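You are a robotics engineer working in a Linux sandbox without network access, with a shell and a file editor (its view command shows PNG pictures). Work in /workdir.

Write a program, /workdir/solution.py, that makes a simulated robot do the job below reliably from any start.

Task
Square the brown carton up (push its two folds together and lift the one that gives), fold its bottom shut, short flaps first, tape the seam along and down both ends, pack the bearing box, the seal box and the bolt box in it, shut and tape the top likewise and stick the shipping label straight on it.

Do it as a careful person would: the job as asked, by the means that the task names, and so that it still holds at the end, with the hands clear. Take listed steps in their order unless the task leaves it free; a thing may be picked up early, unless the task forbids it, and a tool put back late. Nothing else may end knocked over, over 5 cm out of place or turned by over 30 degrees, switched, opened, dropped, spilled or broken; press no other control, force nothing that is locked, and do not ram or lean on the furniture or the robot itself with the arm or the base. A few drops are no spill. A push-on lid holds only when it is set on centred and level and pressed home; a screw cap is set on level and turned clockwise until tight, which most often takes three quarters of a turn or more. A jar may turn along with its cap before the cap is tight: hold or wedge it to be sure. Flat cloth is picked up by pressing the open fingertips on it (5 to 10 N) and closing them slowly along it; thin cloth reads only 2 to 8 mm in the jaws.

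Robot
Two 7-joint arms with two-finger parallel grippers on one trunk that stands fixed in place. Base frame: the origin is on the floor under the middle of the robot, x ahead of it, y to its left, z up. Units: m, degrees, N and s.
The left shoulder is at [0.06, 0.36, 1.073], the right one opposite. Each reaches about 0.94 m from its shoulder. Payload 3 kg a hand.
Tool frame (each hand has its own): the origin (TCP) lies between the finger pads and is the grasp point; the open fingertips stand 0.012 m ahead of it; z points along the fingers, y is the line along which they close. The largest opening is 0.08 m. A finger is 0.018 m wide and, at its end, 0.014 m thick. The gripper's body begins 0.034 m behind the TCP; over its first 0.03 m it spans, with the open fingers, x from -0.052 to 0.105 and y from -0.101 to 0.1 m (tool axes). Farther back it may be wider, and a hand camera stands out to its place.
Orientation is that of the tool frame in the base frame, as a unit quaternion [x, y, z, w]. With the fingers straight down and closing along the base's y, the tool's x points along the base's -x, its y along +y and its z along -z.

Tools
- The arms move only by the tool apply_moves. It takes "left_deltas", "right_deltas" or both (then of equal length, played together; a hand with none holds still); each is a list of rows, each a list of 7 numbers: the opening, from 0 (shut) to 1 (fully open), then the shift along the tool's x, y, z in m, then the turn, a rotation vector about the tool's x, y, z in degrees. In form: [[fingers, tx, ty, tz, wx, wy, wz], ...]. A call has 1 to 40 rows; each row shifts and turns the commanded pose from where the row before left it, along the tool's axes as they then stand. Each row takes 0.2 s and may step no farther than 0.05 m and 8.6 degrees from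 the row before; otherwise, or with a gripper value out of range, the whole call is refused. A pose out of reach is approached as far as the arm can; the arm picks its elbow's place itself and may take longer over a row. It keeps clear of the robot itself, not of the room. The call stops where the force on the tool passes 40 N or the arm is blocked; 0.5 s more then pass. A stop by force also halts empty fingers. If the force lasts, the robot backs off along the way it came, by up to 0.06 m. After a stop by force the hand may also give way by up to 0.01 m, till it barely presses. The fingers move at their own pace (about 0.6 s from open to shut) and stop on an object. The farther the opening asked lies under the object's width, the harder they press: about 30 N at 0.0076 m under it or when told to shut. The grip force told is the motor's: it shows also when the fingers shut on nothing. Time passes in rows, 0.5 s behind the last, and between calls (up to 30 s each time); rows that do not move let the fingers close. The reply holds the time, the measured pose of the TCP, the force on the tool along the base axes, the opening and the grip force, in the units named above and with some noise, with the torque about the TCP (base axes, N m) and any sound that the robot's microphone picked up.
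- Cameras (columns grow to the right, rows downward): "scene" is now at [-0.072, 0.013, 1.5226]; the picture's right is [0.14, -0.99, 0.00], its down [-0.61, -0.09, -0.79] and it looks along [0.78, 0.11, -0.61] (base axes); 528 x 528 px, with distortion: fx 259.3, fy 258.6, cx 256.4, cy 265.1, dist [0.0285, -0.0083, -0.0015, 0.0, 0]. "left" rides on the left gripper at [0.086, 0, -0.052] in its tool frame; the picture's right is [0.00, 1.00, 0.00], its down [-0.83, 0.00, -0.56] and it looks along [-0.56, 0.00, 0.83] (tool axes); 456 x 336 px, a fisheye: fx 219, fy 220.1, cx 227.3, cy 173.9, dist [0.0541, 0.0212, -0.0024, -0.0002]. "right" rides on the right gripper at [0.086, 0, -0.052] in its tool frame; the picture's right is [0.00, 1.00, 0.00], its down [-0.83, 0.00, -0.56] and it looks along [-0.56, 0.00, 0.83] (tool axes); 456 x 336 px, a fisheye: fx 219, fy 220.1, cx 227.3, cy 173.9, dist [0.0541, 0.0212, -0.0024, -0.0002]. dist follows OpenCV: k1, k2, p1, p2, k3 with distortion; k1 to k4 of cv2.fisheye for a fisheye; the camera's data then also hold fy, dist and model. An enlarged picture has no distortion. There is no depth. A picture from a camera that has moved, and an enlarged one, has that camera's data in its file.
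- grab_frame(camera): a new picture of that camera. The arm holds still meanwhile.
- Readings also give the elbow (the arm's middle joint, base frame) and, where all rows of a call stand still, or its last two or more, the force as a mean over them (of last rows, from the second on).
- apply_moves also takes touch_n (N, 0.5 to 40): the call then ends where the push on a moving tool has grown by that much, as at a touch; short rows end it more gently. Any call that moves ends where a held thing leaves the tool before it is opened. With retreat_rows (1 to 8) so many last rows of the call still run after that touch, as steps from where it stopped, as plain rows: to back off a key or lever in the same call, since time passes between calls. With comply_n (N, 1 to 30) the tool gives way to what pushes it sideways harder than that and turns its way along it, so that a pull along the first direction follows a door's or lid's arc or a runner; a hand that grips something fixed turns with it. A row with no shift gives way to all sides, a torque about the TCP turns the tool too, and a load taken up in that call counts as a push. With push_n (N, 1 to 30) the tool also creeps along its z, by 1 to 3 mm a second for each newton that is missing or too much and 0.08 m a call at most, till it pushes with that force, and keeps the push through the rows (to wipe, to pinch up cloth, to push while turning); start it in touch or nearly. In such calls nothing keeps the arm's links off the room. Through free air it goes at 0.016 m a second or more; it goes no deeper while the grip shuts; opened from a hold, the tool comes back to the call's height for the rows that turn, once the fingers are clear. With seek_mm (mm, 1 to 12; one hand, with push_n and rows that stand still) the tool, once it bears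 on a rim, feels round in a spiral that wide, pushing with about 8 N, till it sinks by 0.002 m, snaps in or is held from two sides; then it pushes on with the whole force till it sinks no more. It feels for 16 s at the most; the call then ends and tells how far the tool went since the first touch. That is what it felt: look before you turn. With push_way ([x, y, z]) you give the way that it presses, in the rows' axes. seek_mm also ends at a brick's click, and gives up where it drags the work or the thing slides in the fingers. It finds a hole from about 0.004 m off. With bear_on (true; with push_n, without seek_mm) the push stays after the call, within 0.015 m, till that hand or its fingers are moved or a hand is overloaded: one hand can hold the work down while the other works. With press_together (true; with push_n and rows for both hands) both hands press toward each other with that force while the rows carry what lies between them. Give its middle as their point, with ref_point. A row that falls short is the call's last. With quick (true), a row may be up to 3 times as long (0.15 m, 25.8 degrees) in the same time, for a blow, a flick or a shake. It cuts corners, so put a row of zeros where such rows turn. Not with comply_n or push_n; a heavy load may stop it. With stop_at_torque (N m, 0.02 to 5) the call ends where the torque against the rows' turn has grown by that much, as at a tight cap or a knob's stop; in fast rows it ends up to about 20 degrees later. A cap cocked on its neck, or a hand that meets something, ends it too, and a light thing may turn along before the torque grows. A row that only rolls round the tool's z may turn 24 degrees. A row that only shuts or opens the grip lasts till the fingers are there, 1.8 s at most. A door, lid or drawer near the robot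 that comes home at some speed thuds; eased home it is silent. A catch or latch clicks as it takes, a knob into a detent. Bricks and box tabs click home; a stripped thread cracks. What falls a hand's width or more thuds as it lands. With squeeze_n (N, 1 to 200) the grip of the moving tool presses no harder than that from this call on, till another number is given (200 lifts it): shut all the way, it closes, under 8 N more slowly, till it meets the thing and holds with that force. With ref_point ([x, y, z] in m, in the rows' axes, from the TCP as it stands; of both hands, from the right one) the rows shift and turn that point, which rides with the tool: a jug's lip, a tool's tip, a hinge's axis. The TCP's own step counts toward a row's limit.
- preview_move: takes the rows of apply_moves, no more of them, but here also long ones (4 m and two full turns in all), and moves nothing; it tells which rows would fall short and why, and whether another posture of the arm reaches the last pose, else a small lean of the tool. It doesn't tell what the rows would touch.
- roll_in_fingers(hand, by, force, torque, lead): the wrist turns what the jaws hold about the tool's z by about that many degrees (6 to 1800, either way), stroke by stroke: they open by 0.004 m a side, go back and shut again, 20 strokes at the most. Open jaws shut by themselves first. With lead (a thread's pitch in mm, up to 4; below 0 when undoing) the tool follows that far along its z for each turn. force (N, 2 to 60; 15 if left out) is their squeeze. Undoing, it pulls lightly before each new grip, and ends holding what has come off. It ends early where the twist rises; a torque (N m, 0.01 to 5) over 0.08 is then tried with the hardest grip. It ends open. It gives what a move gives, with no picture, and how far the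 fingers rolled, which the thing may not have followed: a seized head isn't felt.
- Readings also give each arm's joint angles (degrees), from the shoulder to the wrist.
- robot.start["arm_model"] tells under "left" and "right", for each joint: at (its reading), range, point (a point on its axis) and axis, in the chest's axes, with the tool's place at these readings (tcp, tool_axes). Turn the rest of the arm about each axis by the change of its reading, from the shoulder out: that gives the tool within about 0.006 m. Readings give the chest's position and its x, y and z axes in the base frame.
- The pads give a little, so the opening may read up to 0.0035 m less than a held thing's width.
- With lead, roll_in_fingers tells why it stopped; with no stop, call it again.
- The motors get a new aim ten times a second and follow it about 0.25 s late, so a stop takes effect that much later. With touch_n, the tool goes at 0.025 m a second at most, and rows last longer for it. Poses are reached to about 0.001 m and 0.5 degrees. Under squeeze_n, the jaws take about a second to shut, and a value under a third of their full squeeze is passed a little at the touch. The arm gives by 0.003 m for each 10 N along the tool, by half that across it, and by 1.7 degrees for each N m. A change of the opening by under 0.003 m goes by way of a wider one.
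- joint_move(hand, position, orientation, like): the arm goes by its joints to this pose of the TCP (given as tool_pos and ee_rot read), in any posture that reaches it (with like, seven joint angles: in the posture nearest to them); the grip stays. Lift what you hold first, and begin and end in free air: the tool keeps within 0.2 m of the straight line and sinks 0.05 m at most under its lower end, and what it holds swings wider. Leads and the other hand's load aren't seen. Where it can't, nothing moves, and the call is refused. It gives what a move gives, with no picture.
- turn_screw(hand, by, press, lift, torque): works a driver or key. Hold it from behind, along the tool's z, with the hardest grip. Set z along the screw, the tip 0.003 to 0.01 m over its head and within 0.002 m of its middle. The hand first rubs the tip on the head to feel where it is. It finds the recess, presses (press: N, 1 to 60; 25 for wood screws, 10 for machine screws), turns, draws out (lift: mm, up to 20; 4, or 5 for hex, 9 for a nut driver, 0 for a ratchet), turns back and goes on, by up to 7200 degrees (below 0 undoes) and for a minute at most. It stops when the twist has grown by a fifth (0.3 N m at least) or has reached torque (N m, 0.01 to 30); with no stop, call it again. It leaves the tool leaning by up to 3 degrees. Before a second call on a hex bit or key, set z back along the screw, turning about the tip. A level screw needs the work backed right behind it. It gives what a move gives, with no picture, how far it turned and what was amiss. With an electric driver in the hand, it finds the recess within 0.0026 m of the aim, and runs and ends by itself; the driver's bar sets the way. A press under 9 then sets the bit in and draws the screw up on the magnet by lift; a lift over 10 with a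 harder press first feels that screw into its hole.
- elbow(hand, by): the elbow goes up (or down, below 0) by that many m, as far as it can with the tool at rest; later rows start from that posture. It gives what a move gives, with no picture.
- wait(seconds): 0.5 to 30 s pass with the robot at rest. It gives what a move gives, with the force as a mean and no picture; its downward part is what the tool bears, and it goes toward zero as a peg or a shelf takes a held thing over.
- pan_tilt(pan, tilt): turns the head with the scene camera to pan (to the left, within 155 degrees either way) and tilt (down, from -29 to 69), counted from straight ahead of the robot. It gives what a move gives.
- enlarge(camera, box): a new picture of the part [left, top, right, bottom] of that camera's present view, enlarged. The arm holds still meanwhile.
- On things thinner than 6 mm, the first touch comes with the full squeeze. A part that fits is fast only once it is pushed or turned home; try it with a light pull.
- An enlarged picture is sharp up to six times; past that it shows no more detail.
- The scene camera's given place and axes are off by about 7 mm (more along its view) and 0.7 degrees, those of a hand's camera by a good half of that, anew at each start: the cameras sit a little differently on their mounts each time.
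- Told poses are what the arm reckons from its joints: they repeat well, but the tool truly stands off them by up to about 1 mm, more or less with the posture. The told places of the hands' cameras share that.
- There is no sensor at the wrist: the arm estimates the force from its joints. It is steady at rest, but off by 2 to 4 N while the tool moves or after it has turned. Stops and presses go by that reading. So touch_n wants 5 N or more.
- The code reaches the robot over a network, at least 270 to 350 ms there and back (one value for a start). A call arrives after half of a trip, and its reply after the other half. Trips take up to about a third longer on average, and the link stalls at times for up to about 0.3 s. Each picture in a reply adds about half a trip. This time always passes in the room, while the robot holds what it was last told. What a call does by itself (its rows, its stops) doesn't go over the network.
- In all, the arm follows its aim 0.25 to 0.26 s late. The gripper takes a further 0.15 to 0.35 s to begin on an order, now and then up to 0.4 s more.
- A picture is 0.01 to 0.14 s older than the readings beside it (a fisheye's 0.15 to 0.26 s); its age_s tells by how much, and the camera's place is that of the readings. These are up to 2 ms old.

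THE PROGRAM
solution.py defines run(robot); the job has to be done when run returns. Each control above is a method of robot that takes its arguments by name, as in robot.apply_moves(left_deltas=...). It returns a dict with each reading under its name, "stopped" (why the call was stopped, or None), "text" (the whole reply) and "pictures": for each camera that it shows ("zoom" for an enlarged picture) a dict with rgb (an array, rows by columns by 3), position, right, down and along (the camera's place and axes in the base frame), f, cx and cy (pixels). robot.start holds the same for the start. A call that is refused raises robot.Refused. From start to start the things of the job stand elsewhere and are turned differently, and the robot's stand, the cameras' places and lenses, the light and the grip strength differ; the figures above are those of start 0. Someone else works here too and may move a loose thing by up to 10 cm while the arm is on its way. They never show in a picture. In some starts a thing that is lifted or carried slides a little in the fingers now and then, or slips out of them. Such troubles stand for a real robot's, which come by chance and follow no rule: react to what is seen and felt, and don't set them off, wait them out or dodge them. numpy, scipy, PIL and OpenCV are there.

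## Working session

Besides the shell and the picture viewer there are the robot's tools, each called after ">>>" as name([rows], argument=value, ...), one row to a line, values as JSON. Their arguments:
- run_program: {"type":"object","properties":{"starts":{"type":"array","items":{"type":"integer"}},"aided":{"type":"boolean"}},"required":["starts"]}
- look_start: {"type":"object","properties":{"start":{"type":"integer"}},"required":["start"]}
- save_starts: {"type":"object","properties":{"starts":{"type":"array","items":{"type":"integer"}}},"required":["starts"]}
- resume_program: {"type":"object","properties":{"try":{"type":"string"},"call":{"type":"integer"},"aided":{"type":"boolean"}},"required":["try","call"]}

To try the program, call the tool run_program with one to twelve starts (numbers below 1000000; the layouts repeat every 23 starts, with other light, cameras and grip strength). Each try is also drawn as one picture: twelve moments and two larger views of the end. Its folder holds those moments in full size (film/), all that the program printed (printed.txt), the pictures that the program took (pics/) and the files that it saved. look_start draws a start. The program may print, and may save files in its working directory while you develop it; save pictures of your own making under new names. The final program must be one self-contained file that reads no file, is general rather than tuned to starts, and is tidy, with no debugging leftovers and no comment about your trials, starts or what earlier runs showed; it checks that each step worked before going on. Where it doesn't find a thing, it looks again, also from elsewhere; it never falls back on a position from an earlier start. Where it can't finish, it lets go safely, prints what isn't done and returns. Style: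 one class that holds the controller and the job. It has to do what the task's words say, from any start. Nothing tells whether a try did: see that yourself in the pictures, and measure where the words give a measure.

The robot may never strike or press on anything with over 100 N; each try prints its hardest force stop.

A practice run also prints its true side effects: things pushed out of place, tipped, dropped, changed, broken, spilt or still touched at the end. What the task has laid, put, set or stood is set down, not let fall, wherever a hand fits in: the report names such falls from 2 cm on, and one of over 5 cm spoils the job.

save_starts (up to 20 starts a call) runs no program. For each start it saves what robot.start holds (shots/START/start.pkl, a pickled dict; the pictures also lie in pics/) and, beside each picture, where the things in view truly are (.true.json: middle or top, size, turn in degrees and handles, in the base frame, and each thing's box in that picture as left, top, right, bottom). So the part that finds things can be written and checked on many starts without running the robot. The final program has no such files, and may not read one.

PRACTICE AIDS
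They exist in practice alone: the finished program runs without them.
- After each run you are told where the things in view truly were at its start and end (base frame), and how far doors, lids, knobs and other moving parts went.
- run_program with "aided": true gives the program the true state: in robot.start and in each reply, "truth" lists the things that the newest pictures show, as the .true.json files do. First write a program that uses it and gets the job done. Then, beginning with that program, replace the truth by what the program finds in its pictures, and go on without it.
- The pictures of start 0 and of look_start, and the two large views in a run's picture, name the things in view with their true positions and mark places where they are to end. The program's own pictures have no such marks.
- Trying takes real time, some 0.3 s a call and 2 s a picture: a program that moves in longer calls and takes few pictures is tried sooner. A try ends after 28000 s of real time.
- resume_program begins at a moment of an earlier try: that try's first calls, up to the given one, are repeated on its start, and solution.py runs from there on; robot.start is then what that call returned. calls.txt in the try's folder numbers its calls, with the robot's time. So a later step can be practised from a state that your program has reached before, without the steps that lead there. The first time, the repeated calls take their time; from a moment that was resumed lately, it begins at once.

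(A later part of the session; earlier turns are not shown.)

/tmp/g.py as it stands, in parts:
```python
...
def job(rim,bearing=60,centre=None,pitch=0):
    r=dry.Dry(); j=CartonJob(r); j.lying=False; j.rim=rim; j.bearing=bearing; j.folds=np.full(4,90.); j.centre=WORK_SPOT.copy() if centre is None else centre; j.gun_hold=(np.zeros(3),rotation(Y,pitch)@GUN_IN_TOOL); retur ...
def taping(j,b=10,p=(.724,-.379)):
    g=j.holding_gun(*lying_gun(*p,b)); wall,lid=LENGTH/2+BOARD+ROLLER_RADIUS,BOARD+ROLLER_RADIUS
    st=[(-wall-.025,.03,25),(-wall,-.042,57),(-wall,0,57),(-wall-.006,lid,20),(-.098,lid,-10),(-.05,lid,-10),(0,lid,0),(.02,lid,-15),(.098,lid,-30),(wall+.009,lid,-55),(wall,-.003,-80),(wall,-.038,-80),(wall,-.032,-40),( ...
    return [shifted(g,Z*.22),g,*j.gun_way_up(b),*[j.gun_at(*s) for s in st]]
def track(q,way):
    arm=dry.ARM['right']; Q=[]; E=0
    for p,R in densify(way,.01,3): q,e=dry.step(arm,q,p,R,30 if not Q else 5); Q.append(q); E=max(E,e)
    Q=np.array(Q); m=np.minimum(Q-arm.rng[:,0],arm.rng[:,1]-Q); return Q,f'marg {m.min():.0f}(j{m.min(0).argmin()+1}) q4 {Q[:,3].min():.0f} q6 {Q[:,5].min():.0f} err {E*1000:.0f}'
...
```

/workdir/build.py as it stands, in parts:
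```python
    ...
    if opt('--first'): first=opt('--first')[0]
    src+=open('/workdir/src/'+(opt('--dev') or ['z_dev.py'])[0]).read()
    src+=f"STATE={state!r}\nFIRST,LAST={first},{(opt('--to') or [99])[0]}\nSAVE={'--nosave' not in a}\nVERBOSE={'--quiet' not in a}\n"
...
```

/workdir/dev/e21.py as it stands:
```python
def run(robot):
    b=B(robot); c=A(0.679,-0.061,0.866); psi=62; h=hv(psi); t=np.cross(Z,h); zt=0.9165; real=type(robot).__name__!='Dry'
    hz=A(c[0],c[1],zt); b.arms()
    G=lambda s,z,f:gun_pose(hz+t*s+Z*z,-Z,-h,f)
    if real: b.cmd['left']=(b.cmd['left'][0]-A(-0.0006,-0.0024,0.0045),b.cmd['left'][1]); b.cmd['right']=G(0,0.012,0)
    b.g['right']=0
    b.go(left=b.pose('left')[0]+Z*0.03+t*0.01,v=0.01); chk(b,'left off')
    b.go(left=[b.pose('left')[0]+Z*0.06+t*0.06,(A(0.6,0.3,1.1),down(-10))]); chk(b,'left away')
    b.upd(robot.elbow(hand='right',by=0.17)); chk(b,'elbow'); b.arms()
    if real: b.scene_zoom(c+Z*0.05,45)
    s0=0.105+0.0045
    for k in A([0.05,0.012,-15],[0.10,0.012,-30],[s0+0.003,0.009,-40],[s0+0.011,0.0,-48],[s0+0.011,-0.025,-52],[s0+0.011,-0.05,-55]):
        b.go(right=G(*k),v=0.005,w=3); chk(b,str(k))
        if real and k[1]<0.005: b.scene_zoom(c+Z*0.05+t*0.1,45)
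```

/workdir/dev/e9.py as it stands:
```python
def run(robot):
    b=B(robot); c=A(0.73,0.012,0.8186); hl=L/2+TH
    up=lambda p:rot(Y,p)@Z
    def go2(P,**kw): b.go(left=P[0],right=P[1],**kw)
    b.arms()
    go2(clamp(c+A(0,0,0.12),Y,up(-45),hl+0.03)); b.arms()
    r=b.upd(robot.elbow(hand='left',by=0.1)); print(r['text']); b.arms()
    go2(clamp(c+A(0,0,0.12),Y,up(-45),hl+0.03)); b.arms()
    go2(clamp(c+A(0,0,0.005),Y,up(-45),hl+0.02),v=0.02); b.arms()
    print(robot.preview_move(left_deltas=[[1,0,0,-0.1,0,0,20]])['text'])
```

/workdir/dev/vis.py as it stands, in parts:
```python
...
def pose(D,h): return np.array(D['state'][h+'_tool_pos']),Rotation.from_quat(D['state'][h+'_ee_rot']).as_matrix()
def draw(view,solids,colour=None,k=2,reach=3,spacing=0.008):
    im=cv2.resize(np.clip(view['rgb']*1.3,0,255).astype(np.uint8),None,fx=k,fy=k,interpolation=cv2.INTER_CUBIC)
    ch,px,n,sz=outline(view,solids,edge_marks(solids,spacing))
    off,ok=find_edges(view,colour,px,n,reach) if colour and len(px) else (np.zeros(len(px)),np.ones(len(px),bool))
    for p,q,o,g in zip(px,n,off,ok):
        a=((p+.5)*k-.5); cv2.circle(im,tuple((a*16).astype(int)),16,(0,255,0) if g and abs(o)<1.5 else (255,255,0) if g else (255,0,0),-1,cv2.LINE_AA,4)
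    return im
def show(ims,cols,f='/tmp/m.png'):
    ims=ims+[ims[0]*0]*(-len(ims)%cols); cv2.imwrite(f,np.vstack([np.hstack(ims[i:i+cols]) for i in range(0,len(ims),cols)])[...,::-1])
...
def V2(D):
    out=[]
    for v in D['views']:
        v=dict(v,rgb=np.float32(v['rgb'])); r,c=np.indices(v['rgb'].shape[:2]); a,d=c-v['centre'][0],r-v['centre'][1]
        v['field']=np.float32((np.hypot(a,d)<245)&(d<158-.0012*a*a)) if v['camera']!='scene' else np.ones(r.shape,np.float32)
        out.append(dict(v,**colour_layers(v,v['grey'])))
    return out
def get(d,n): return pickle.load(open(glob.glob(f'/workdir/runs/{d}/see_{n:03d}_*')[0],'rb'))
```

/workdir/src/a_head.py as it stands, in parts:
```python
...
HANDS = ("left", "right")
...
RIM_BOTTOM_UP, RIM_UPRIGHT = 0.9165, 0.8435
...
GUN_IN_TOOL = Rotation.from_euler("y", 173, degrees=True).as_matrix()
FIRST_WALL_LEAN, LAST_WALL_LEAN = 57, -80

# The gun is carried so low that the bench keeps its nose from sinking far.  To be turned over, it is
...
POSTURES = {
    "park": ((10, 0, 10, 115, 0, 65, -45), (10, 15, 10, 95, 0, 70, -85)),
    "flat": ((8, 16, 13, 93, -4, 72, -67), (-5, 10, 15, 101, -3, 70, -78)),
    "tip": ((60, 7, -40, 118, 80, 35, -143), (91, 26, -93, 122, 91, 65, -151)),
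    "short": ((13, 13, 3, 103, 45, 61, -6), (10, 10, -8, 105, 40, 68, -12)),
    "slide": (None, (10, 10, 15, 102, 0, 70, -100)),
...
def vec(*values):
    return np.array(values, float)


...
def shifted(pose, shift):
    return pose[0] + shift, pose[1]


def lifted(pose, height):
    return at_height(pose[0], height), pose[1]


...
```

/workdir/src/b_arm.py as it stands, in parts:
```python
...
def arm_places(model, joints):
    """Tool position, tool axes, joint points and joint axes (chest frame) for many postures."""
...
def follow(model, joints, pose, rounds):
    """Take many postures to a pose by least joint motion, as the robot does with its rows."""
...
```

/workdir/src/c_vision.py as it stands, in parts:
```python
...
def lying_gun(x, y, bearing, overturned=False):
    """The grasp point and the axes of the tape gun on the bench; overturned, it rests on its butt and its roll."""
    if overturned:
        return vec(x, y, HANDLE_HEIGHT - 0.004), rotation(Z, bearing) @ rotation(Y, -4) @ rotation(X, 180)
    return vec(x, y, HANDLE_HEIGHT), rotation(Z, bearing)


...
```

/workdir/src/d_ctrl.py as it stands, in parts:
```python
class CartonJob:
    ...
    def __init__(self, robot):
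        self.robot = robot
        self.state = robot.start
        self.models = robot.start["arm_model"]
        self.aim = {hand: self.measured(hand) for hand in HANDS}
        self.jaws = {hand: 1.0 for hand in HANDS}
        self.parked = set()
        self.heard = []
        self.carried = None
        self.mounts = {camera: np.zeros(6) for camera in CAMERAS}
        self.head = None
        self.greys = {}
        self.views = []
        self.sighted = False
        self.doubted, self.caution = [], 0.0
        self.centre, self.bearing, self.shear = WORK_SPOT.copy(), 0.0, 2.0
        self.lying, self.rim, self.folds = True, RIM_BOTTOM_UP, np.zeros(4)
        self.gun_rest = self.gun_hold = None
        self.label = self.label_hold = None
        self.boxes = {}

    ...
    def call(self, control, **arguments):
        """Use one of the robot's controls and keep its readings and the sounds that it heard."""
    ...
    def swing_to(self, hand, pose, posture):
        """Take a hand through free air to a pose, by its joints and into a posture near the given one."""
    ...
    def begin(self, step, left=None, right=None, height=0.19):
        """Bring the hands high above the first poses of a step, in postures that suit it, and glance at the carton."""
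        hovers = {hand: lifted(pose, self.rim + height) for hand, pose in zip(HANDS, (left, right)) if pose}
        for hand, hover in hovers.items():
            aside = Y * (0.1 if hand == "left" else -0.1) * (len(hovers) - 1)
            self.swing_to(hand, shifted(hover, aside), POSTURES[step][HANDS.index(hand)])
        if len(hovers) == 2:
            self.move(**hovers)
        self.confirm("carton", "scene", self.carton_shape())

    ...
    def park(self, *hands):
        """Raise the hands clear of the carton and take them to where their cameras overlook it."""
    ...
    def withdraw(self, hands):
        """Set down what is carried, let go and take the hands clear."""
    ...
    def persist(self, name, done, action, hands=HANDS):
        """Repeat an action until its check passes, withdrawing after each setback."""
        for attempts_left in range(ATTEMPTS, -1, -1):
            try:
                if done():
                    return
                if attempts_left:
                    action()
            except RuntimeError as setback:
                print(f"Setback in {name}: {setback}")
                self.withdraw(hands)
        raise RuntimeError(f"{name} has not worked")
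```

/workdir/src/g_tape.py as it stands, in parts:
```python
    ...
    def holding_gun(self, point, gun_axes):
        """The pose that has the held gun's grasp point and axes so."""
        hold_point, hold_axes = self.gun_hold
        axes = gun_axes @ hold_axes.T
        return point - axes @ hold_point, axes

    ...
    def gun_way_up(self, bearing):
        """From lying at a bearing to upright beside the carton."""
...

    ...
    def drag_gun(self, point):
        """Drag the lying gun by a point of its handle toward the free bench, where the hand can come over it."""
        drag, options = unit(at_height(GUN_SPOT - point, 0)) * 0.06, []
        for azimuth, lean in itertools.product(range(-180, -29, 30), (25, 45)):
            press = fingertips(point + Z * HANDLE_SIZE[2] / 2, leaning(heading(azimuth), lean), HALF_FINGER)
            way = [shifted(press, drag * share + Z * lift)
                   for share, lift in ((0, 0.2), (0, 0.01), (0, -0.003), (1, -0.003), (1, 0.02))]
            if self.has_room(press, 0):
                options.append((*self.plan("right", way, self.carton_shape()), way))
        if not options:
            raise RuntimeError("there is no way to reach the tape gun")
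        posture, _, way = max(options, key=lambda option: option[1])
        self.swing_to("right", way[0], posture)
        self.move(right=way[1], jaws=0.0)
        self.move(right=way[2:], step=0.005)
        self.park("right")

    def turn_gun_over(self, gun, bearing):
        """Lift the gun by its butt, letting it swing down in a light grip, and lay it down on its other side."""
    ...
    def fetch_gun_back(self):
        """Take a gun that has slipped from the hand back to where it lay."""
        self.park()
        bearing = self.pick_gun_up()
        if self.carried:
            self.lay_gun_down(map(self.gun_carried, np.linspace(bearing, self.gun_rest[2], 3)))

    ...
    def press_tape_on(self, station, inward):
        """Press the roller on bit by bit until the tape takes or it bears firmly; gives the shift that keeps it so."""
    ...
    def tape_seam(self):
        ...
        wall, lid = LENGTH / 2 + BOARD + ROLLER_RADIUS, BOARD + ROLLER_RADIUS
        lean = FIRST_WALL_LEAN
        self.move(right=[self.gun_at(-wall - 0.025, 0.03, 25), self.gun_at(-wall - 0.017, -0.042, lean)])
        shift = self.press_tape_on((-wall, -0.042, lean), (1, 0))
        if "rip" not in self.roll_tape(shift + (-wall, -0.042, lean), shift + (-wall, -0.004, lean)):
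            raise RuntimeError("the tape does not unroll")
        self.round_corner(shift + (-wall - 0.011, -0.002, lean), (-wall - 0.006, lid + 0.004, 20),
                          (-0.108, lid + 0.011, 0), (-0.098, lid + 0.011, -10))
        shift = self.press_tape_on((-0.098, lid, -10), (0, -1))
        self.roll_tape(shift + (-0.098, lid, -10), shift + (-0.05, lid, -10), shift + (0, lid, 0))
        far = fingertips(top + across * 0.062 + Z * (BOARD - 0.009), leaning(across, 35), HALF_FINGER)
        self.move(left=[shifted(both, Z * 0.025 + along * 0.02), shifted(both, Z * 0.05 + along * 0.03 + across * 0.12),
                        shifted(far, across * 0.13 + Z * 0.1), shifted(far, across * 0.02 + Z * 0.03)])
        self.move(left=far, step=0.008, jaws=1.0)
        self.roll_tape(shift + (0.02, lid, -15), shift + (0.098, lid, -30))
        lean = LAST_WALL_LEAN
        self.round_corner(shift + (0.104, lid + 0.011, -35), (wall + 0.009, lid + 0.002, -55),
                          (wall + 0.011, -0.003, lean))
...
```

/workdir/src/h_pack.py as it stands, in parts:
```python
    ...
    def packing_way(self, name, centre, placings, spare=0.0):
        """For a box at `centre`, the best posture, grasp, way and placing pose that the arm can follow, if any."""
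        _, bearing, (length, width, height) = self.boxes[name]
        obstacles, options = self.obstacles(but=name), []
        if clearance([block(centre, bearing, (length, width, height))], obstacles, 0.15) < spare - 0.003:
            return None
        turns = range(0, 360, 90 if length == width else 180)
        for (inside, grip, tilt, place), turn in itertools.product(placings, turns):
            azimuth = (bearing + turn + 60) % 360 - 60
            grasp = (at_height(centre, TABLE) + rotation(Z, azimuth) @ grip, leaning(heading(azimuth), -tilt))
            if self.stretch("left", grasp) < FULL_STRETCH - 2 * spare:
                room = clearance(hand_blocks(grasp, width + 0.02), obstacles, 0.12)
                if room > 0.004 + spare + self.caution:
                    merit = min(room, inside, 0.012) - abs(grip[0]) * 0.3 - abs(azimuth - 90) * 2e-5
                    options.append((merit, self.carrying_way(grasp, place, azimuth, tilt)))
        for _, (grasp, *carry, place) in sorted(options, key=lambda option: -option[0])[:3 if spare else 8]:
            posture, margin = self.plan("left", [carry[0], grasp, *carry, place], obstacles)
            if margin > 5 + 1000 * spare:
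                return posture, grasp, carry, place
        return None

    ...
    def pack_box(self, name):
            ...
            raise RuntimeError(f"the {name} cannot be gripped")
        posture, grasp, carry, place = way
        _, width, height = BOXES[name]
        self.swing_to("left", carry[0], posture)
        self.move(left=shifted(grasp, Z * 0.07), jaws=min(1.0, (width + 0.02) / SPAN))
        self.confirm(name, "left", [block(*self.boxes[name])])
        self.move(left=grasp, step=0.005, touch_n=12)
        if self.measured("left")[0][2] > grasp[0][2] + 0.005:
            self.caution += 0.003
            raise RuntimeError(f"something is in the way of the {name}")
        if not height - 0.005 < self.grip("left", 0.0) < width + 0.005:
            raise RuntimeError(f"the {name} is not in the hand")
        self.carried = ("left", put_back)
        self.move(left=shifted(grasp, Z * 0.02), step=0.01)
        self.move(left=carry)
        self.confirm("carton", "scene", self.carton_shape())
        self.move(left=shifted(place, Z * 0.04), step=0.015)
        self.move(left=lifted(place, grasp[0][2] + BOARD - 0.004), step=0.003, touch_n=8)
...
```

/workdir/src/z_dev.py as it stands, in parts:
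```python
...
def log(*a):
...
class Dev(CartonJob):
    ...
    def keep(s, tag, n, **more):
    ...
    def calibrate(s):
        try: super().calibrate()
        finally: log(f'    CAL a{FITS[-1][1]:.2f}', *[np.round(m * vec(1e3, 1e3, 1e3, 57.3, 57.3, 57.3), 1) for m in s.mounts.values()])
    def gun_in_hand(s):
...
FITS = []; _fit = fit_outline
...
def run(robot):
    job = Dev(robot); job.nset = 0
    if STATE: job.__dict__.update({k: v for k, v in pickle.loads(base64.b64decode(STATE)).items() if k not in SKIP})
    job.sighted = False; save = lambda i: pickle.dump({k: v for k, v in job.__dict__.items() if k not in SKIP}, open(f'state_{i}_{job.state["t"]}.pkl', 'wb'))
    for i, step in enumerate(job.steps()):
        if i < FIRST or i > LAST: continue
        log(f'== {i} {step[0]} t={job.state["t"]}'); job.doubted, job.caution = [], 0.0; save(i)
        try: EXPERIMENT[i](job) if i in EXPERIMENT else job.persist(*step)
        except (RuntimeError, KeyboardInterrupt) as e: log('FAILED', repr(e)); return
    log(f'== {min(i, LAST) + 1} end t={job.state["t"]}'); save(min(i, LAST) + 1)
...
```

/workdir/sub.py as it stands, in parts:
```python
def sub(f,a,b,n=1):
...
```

```bash
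cd /workdir; grep -n -o ".\{60\}elbow(.\{80\}" dev/e19.py dev/e21.py dev/e9.py | head -4; cat > /tmp/t.py <<'E'
exec(open('/tmp/g.py').read())
np.set_printoptions(linewidth=200,suppress=True)
M=dry.Dry().start['arm_model']['right']; C=vec(0,0,1.0731)
el=lambda q:(arm_places(M,np.array([q]))[2][0,3]+C)
def lower(q,pose,z):
    for i in range(200):
        if el(q)[2]<=z: break
        q=follow(M,np.array([q+vec(0,1,0,0,0,0,0)]),(pose[0]-C,pose[1]),5)[0][0]
    return q
for rim in (RIM_BOTTOM_UP,RIM_UPRIGHT):
  for pitch in (-4,0,4):
    j=job(rim,59,vec(.66,-.064,0),pitch); way=taping(j,10,(.721,-.378)); k=len(way)-10
    _,*up=j.gun_way_up(10)[::-1]; back=[way[-1],shifted(way[-1],Z*.075),lifted(up[0],rim+.225),*up[1:],j.holding_gun(*lying_gun(.721,-.378,10))]
    Q,t=track(np.array([-21,30,24,90,-14,70,-5.]),way[:k+1]); q=Q[-1]
    for z in (2,1.27,1.25):
        Q,t=track(lower(q,way[k],z),way[k:]); B,tb=track(Q[-1],back); print(rim,pitch,z,'|',t,'q2',Q[:,1].min().round(),'| back',tb,B[-1].round())
E
python3 /tmp/t.py
```

```text
0.9165 -4 2 | marg 17(j5) q4 106 q6 45 err 0 q2 9.0 | back marg 16(j5) q4 87 q6 41 err 0 [-23.  54.  27.  87. -29.  58.   5.]
0.9165 -4 1.27 | marg 18(j5) q4 106 q6 40 err 0 q2 17.0 | back marg 17(j5) q4 87 q6 38 err 0 [-24.  54.  28.  87. -30.  58.   5.]
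0.9165 -4 1.25 | marg 19(j5) q4 106 q6 34 err 0 q2 24.0 | back marg 17(j5) q4 87 q6 33 err 0 [-25.  54.  29.  87. -31.  58.   6.]
0.9165 0 2 | marg 0(j5) q4 107 q6 43 err 0 q2 -21.0 | back marg 8(j5) q4 87 q6 51 err 0 [-130.  -85.  106.   87.   79.   79.  -45.]
0.9165 0 1.27 | marg 11(j5) q4 106 q6 33 err 0 q2 11.0 | back marg 11(j5) q4 91 q6 28 err 0 [-27.  53.  30.  91. -33.  52.   7.]
0.9165 0 1.25 | marg 12(j5) q4 106 q6 27 err 0 q2 18.0 | back marg 11(j5) q4 91 q6 23 err 0 [-27.  53.  31.  91. -34.  53.   8.]
0.9165 4 2 | marg 0(j5) q4 107 q6 41 err 4 q2 -28.0 | back marg 1(j3) q4 93 q6 48 err 0 [-138.  -65.  127.   93.   59.   58.  -42.]
0.9165 4 1.27 | marg 0(j5) q4 106 q6 27 err 4 q2 -14.0 | back marg 3(j3) q4 92 q6 48 err 0 [-137.  -66.  126.   92.   60.   59.  -42.]
0.9165 4 1.25 | marg 5(j5) q4 106 q6 21 err 0 q2 10.0 | back marg 6(j5) q4 95 q6 11 err 0 [-30.  52.  32.  95. -37.  47.  10.]
0.8435 -4 2 | marg 23(j5) q4 106 q6 46 err 0 q2 33.0 | back marg 20(j5) q4 87 q6 41 err 0 [-20.  53.  24.  87. -26.  57.   3.]
0.8435 -4 1.27 | marg 23(j5) q4 106 q6 46 err 0 q2 33.0 | back marg 20(j5) q4 87 q6 41 err 0 [-20.  53.  24.  87. -26.  57.   3.]
0.8435 -4 1.25 | marg 23(j5) q4 106 q6 46 err 0 q2 33.0 | back marg 20(j5) q4 87 q6 41 err 0 [-20.  53.  24.  87. -26.  57.   3.]
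0.8435 0 2 | marg 16(j5) q4 106 q6 44 err 0 q2 27.0 | back marg 13(j5) q4 92 q6 40 err 0 [-22.  51.  24.  92. -27.  50.   4.]
0.8435 0 1.27 | marg 16(j5) q4 106 q6 44 err 0 q2 27.0 | back marg 13(j5) q4 92 q6 40 err 0 [-22.  51.  24.  92. -27.  50.   4.]
0.8435 0 1.25 | marg 17(j5) q4 106 q6 41 err 0 q2 30.0 | back marg 14(j5) q4 91 q6 40 err 0 [-23.  51.  25.  91. -28.  51.   5.]
0.8435 4 2 | marg 9(j5) q4 107 q6 42 err 0 q2 21.0 | back marg 7(j5) q4 95 q6 38 err 0 [-24.  50.  25.  95. -29.  45.   5.]
0.8435 4 1.27 | marg 10(j5) q4 106 q6 40 err 0 q2 22.0 | back marg 8(j5) q4 95 q6 38 err 0 [-24.  50.  26.  95. -29.  45.   6.]
0.8435 4 1.25 | marg 11(j5) q4 106 q6 34 err 0 q2 27.0 | back marg 9(j5) q4 95 q6 36 err 0 [-26.  51.  27.  95. -31.  45.   7.]
```

```bash
cd /workdir; cat > /tmp/e.py <<'E'
from sub import *
sub('d_ctrl.py','self.doubted, self.caution = [], 0.0','self.doubted, self.leeway = [], 0')
sub('j_job.py','self.doubted, self.caution = [], 0.0','self.doubted, self.leeway = [], 0')
sub('z_dev.py','job.doubted, job.caution = [], 0.0','job.doubted, job.leeway = [], 0')
sub('z_dev.py',"finally: log(f'    CAL","finally: FITS and log(f'    CAL")
sub('h_pack.py','''            self.caution += 0.003
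''','')
sub('h_pack.py','0.004 + spare + self.caution','0.004 + spare + 0.002 * self.leeway')
sub('d_ctrl.py','''        """Repeat an action until its check passes, withdrawing after each setback."""''','''        """Repeat an action until its check passes; after a setback, withdraw and vary the leeway that moves keep."""''')
sub('d_ctrl.py','''                self.withdraw(hands)
        raise''','''                self.withdraw(hands)
                self.leeway = (self.leeway + 1) % 3
        raise''')
sub('d_ctrl.py','''        for hand, hover in hovers.items():
            aside = Y * (0.1 if hand == "left" else -0.1) * (len(hovers) - 1)
            self.swing_to(hand, shifted(hover, aside), POSTURES[step][HANDS.index(hand)])
        if len(hovers) == 2:
''','''        apart = 0.1 * (len(hovers) - 1) + 0.025 * self.leeway
        for hand, hover in hovers.items():
            self.swing_to(hand, shifted(hover, (Y if hand == "left" else -Y) * apart), POSTURES[step][HANDS.index(hand)])
        if apart:
''')
sub('d_ctrl.py','''            self.swing_to(hand, shifted(hover, (Y if hand == "left" else -Y) * apart), POSTURES[step][HANDS.index(hand)])
''','''            outward = Y if hand == "left" else -Y
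            self.swing_to(hand, shifted(hover, outward * apart), POSTURES[step][HANDS.index(hand)])
''')
sub('e_see.py','''        self.park()
        self.head =''','''        self.park("right")
        self.park("left")
        self.head =''')
sub('g_tape.py','''        shift = self.press_tape_on((-0.098, lid, -10), (0, -1))
''','''        if (excess := self.state["right_elbow"][2] - TAPING_ELBOW) > 0.01:
            self.call("elbow", hand="right", by=-excess)
        shift = self.press_tape_on((-0.098, lid, -10), (0, -1))
''')
sub('a_head.py','''FIRST_WALL_LEAN, LAST_WALL_LEAN = 57, -80
''','''
# Taping: the gun's lean on the two ends, and the height of the elbow that keeps the joints off their stops.
FIRST_WALL_LEAN, LAST_WALL_LEAN, TAPING_ELBOW = 57, -80, 1.25
''')
E
PYTHONPATH=. python3 /tmp/e.py; grep -n "def elbow" dev/dry.py; sed -n '/== 10/,/== 11/p' runs/068_start72/log.txt | grep -v "withdraw\|park\|stand_aside\|overlook\|label" | cut -c1-150 | sed 's/ w87.*//' | head -60
```

```text
63:    def elbow(s,hand,by):
== 10 packing the bolt box t=710.2
    SEE 44 bolt box [898 152  97] a0.86 err [-3.  1.  1.] cpu 0.2
    plan left [ 24  54 -17  53  30  70 103] margin -145 cpu 0.9
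    plan left [ 16  48  -1  62  17  65 107] margin -12 cpu 0.3
    plan left [ -8  32  35  92 -27  67 -47] margin 25 cpu 0.3
    plan left [ -14   79   74   51  -88   63 -141] margin 4 cpu 0.3
  drag_box:1584        jm left [ -14   78   72   51  -86   62 -141]
  drag_box:1585        t738 | l [900 152 848] e[-0.4  0.2 -0.4] F[-1  1 -1] o20
    CONF 45 bolt box [-0. -3.] a0.80
  drag_box:1587        t740 | l [900 152 801] e[-0.3  0.3  0.4] F[-2  1 -2] o20
  drag_box:1588        t748 | l [772 122 786] e[0.4 0.3 1.9] F[3 0 2] o20
  drag_box:1589        t749 | l [772 122 796] e[ 0.3  0.  -0.1] F[-2 -1 -3] o20
  drag_box:1590        t751 | l [771 122 950] e[-0.3  0.1 -0.5] F[-1  0 -4] o20
    SEE 47 bolt box [769 124  95] a0.88 err [-1.  2.  1.] cpu 0.1
    plan left [ 36  42 -29  76  38  65  94] margin 25 cpu 0.2
  pack_box:1617        jm left [ 35  42 -27  76  37  64  94]
  pack_box:1618        t763 | l [770 114 838] e[-0.2 -0.4 -0.1] F[9 1 8] o65
    CONF 48 bolt box [-0. -1.] a0.86
  pack_box:1620        t767 | l [770 115 768] e[-0.   0.9  0.1] F[ 0  1 -2] o65
  pack_box:1624        t769 | l [770 115 768] e[-0.1  0.7  0.2] F[ 0  1 -2] o45
  pack_box:1627        t771 | l [770 114 788] e[0.2 0.1 0.5] F[0 1 2] o35
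      TEXT ['stopped in row 1 (left hand): the held thing left the tool; the commanded pose is now the measured one']
  pack_box:1628        t772 | l [770 114 789] e[0. 0. 0.] F[ 0  0 -1] o0
SETBACK RuntimeError('stopped in row 1 (left hand): the held thing left the tool; the commanded pose is now the measured one') {'left': [32, 58, -21, 
    SEE 49 carton [646 -59  93  88 -36 -37 -32 -36] a0.90 err [ 2. -0.  0. -2.  2.  1.  2.  1.] cpu 1.4
    SEE 51 bolt box [769 121  99] a0.79 err [-2.  2.  4.] cpu 0.2
    plan left [ 16  45  -1  67  17  62 108] margin 7 cpu 0.3
    plan left [ 42  56 -47  60  47  76  99] margin 20 cpu 0.2
    plan left [   4   47   22   69  -18   66 -139] margin 25 cpu 0.1
  drag_box:1584        jm left [   5   46   20   70  -16   66 -139]
  drag_box:1585        t807 | l [777 123 846] e[ 0.  -0.2 -0.1] F[-10   0  -9] o20
    CONF! 52 bolt box [-5. -4.] a0.53
  drag_box:1587        t809 | l [777 123 799] e[-0.2  0.2  0.4] F[-10   1  -9] o20
      TEXT ['stopped in row 11 (left hand): the force on the tool passed its limit at 40 N (the readings are from after the stop); the commanded pose 
  drag_box:1588        t812 | l [799 107 786] e[0. 0. 0.] F[-10   0  -8] o20
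SETBACK RuntimeError('stopped in row 11 (left hand): the force on the tool passed its limit at 40 N (the readings are from after the stop); the comman
    SEE 53 carton [646 -61  91  88 -36 -36 -32 -36] a0.89 err [ 2. -0.  0. -2.  2.  1.  2.  1.] cpu 1.0
    SEE 55 bolt box [777 115  98] a0.86 err [-2.  2.  2.] cpu 0.1
    plan left [ 39  45 -34  74  43  66  95] margin 24 cpu 0.2
  pack_box:1617        jm left [ 38  44 -32  75  41  65  96]
  pack_box:1618        t841 | l [778 116 839] e[0.6 0.6 0.6] F[1 0 0] o65
    CONF 56 bolt box [ 0. -1.] a0.81
  pack_box:1620        t845 | l [777 115 768] e[0.1 0.3 0.2] F[-1  2  2] o65
  pack_box:1624        t847 | l [777 115 768] e[-0.1  0.2 -0.2] F[-1  3  1] o45
  pack_box:1627        t848 | l [777 115 787] e[-0.1 -0.2 -0.9] F[ 0  1 -4] o45
  pack_box:1628        t855 | l [646 -53 978] e[ 0.1  0.  -0.1] F[ -9  -1 -12] o45
    CONF 57 carton [-3. -1.] a0.87
  pack_box:1630        t858 | l [646 -52 856] e[ 0.2  0.5 -0.1] F[-10  -2 -10] o45
      TEXT ["stopped in row 17 (left hand): the force on the tool changed by as much as was asked; the commanded pose now lies on the row's line, as f
  pack_box:1631        t863 | l [646 -53 815] e[0. 0. 0.] F[-1  1  1] o45
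  pack_box:1632        t864 | l [646 -53 815] e[-0.4  0.7  0.1] F[-2  1  0] o58
  pack_box:1634        t867 | l [646 -52 979] e[-0.   0.8  0.1] F[ 0  3 -1] o58
    SEE 58 carton [646 -61  91  88 -36 -36 -32 -36] a0.89 err [ 1. -0.  0. -2.  2.  1.  2.  1.] cpu 1.0
== 11 raising the long top flaps t=874.5
```

```bash
cd /workdir; grep SETBACK runs/068_start72/log.txt | sed "s/.*one')//"; ls runs/068_start72/film | tr '\n' ' '; cat > /tmp/v.py <<'E'
exec(open('/workdir/dev/vis.py').read())
ims=[]
for n in (48,52):
    D=get('068_start72',n); v=V2(D)[0]; p,R=pose(D,'left'); print(p,R[:,0],R[:,2],D['state']['left_joint angles'],D['state']['left_elbow'],D['state']['left_torque'],D['state']['right_tool_pos'],D['state']['right_elbow'])
    ims.append(draw(v,D['solids'],'bolt box',k=2)[:672,:912])
show(ims,2)
E
python3 /tmp/v.py; grep -h -o "t[0-9]* | l \[[^F]*F\[[^]]*\]" runs/068*/log.txt | awk -F'F\\[' '{split($2,a,/[ \]]+/); s=0; for(i in a) s+=a[i]*a[i]; if (s>120) print}' | wc -l
```

```text
 {'left': [32, 58, -21, 76, 44, 50, 87], 'right': [-10, -7, 6, 123, 9, 68, -116]}
 {'left': [9, 67, 17, 56, -19, 58, -139], 'right': [-10, -7, 6, 123, 9, 68, -116]}
00_0s.png 01_33s.png 02_94s.png 03_134s.png 04_197s.png 05_317s.png 06_439s.png 07_669s.png 08_788s.png 09_922s.png 10_1152s.png 11_1306s.png [0.7699 0.1135 0.8379] [ 0.0864 -0.958   0.2735] [ 0.0249 -0.2723 -0.9619] [32.5, 52.7, -21.7, 77.8, 41.3, 52.1, 88.9] [0.328, 0.226, 1.2041] [0.33, 1.11, -0.14] [0.5628, -0.3718, 1.0932] [0.1039, -0.3589, 1.397]
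[0.7772 0.123  0.8461] [0.9656 0.2598 0.0141] [ 0.0136  0.0038 -0.9999] [5.8, 54.4, 18.5, 71.1, -18.4, 56.7, -137.9] [0.358, 0.3039, 1.1941] [-0.34, -1.35, -0.3] [0.5627, -0.3718, 1.0936] [0.1039, -0.3589, 1.397]
154
```

View /tmp/m.png

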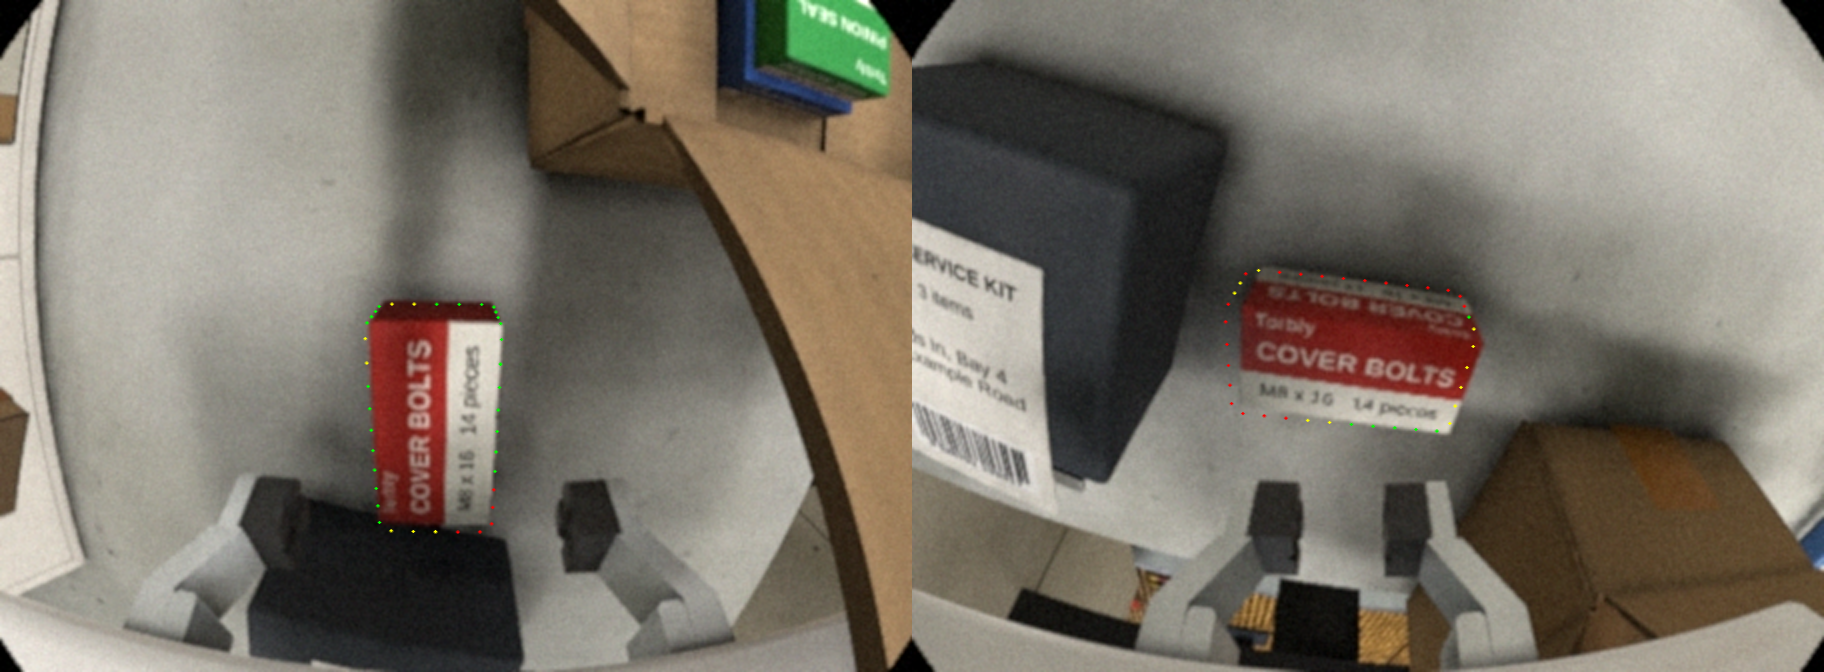

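```bash
cd /workdir && ls && cat build.py && cat dry.sh && wc -l src/*.py
```

```text
__pycache__
build.py
dev
dry.sh
dryrun.sh
exp
last.sh
lg.sh
mk.sh
mont.py
pics
res.sh
runs
shots
solution.py
src
src_ctx8
start0
sub.py
summ.py
tp.sh
#!/usr/bin/env python3
"""build.py [--from TRY STEP] [--to STEP] [--exp file] [--dev file] [--final] [--nosave] [--quiet]: puts src/ together as solution.py"""
import sys, glob, base64, re, py_compile
a=sys.argv[1:]; opt=lambda k,n=1:a[a.index(k)+1:a.index(k)+1+n] if k in a else None
src=''.join(open(f).read() for f in sorted(glob.glob('/workdir/src/[a-j]_*.py')))
if '--final' in a: src+=open('/workdir/src/k_run.py').read()
else:
    state,first='',0
    if opt('--from',2):
        t,first=opt('--from',2); d=glob.glob(f'/workdir/runs/{t}*' if '_' in t else f'/workdir/runs/{int(t):03d}_*')[0]; f=glob.glob(f'{d}/state_{first}_*.pkl')[0]
        state=base64.b64encode(open(f,'rb').read()).decode(); tt=float(f.split('_')[-1][:-4])
        calls=[l.split() for l in open(d+'/calls.txt') if re.match(r'\s*\d+ ',l)]
        n=min(calls,key=lambda c:abs(float(c[1])-tt)); print('resume',d.split('/')[-1],'call',n)
    if opt('--first'): first=opt('--first')[0]
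    src+=open('/workdir/src/'+(opt('--dev') or ['z_dev.py'])[0]).read()
    src+=f"STATE={state!r}\nFIRST,LAST={first},{(opt('--to') or [99])[0]}\nSAVE={'--nosave' not in a}\nVERBOSE={'--quiet' not in a}\n"
    if opt('--exp'): src+=open(opt('--exp')[0]).read()
open('/workdir/solution.py','w').write(src); py_compile.compile('/workdir/solution.py',doraise=True)
#!/bin/bash
cd /tmp; rm -f log.txt; python3 - "$@" <<'P'
import sys,runpy; sys.path.insert(0,'/workdir/dev'); import dry, numpy as np
G=runpy.run_path('/workdir/solution.py'); Dev=G['Dev']; G=Dev.move.__globals__; globals().update({k:v for k,v in G.items() if k[0]!='_'}); r=dry.Dry(); r.pan_tilt=lambda **k:r.reply(); r.grab_frame=lambda **k:dict(r.reply(),pictures={'scene':0}); G['optics']=lambda *a:0; Dev.roll_tape=lambda s,*a:CartonJob.roll_tape(s,*a)+['rip']
Dev.give=lambda s,h:np.array([0,.005 if h=='left' else -.005,0])
def pto(s,st,inw): s.roll_tape(np.array(st)+np.array([*inw,0])*0.005); return np.array([*inw,0])*0.005
Dev.press_tape_on=pto; Dev.is_taped=lambda s:0; Dev.confirm=lambda *a:None; Dev.view=lambda *a:None; Dev.gun_in_hand=lambda s:(np.zeros(3),rotation(Y,float(os.environ.get("PITCH",0)))@GUN_IN_TOOL); G["search_lying"]=lambda *a:(.66,0,0); Dev.label_in_hand=lambda s:s.label_hold
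def find(s,name,hands,mo):
    if os.environ.get('ALT'):
        it=iter((0,0,0,1)); CartonJob.find(s,name,hands,lambda v:(0,next(it)))
    if name=='carton': return (*s.centre[:2],s.bearing,s.shear,*([] if s.lying else s.folds))
    return {'tape gun':eval(os.environ.get('GUN','(.724,-.379,10,0)')),'label':(.815,.335,0),'bearing box':(.65,.34,87),'seal box':(.66,.24,87),'bolt box':(.91,.175,87) if not hasattr(s,'dragged') else (.8,.17,87)}[name]
Dev.find=find; G['fit_outline']=lambda *a,**k:(FITS.append((np.ones(21),1)),FITS[-1])[1]
def persist(s,name,done,action,hands=HANDS):
    if name.startswith('squaring'):
        s.centre=vec(.7,0,0); s.bearing=10; s.park(); s.square_up(); s.centre=WORK_SPOT.copy(); s.bearing=0; s.park(); s.square_up(); s.park(); s.square_up(); s.park(); return
    if name.startswith('sliding'):
        c={k:v.cell_contents for k,v in zip(done.__code__.co_freevars,done.__closure__)}
        if not done(): action(); s.centre,s.bearing=c['spot'].copy(),c['bearing']; s.find_carton()
        return
    if name.startswith('packing'): r.held=BOXES[name[12:]][1]
    if not s.lying and hands==HANDS: s.find_carton()
    action(); r.held=.022
    if name.startswith('turning'): s.bearing=90
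    if name.startswith('sticking'): s.park()
Dev.persist=persist; db=Dev.drag_box
def drag(s,*a): db(s,*a); s.dragged=1
Dev.drag_box=drag
try: G['run'](r)
finally: print(open('log.txt').read())
P
   262 src/a_head.py
    68 src/b_arm.py
   361 src/c_vision.py
   179 src/d_ctrl.py
   205 src/e_see.py
   225 src/f_carton.py
   200 src/g_tape.py
   140 src/h_pack.py
    69 src/i_label.py
    36 src/j_job.py
     4 src/k_run.py
   130 src/z_dev.py
  1879 total
```

```bash
cd /workdir && cat src/j_job.py src/k_run.py
```

```text
    # ------------------------------------------------------------------------ the job

    def steps(self):
        """Each step of the job: its name, the check that it is done, and its action."""
        def shutting(end):
            return [(f"folding the short {end} flaps", lambda: self.has_folds(SHORT, 35, 120), self.fold_short_flaps),
                    (f"shutting and taping the {end}", self.is_taped, self.tape_seam)]

        tidying = ("putting the tape gun back", lambda: not self.gun_rest, self.fetch_gun_back)
        return [
            ("calibrating the cameras", lambda: self.mounts["left"].any(), self.calibrate),
            ("setting the carton up", lambda: self.stands(RIM_BOTTOM_UP), self.stand_bottom_up),
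            *shutting("bottom"),
            tidying,
            ("turning the carton upright", lambda: self.stands(RIM_UPRIGHT), self.turn_upright),
            *[("spreading the top flaps", partial(self.has_folds, flaps, -90, -28), partial(self.spread_flaps, flaps))
              for flaps in (SHORT, LONG)],
            *[(f"packing the {name}", partial(self.is_packed, name), partial(self.pack_box, name)) for name in BOXES],
            ("raising the long top flaps", lambda: self.has_folds(LONG, -26, 30), self.raise_long_flaps),
            *shutting("top"),
            ("sticking the label on", self.is_labelled, self.stick_label),
            tidying,
        ]

    def run(self):
        steps = self.steps()
        for index, step in enumerate(steps):
            self.doubted, self.leeway = [], 0
            try:
                self.persist(*step)
            except RuntimeError:
                self.withdraw(HANDS)
                print("Not done:", "; ".join(name for name, _, _ in steps[index:]))
                return
        print("The carton is packed, taped and labelled.")


def run(robot):
    CartonJob(robot).run()
```

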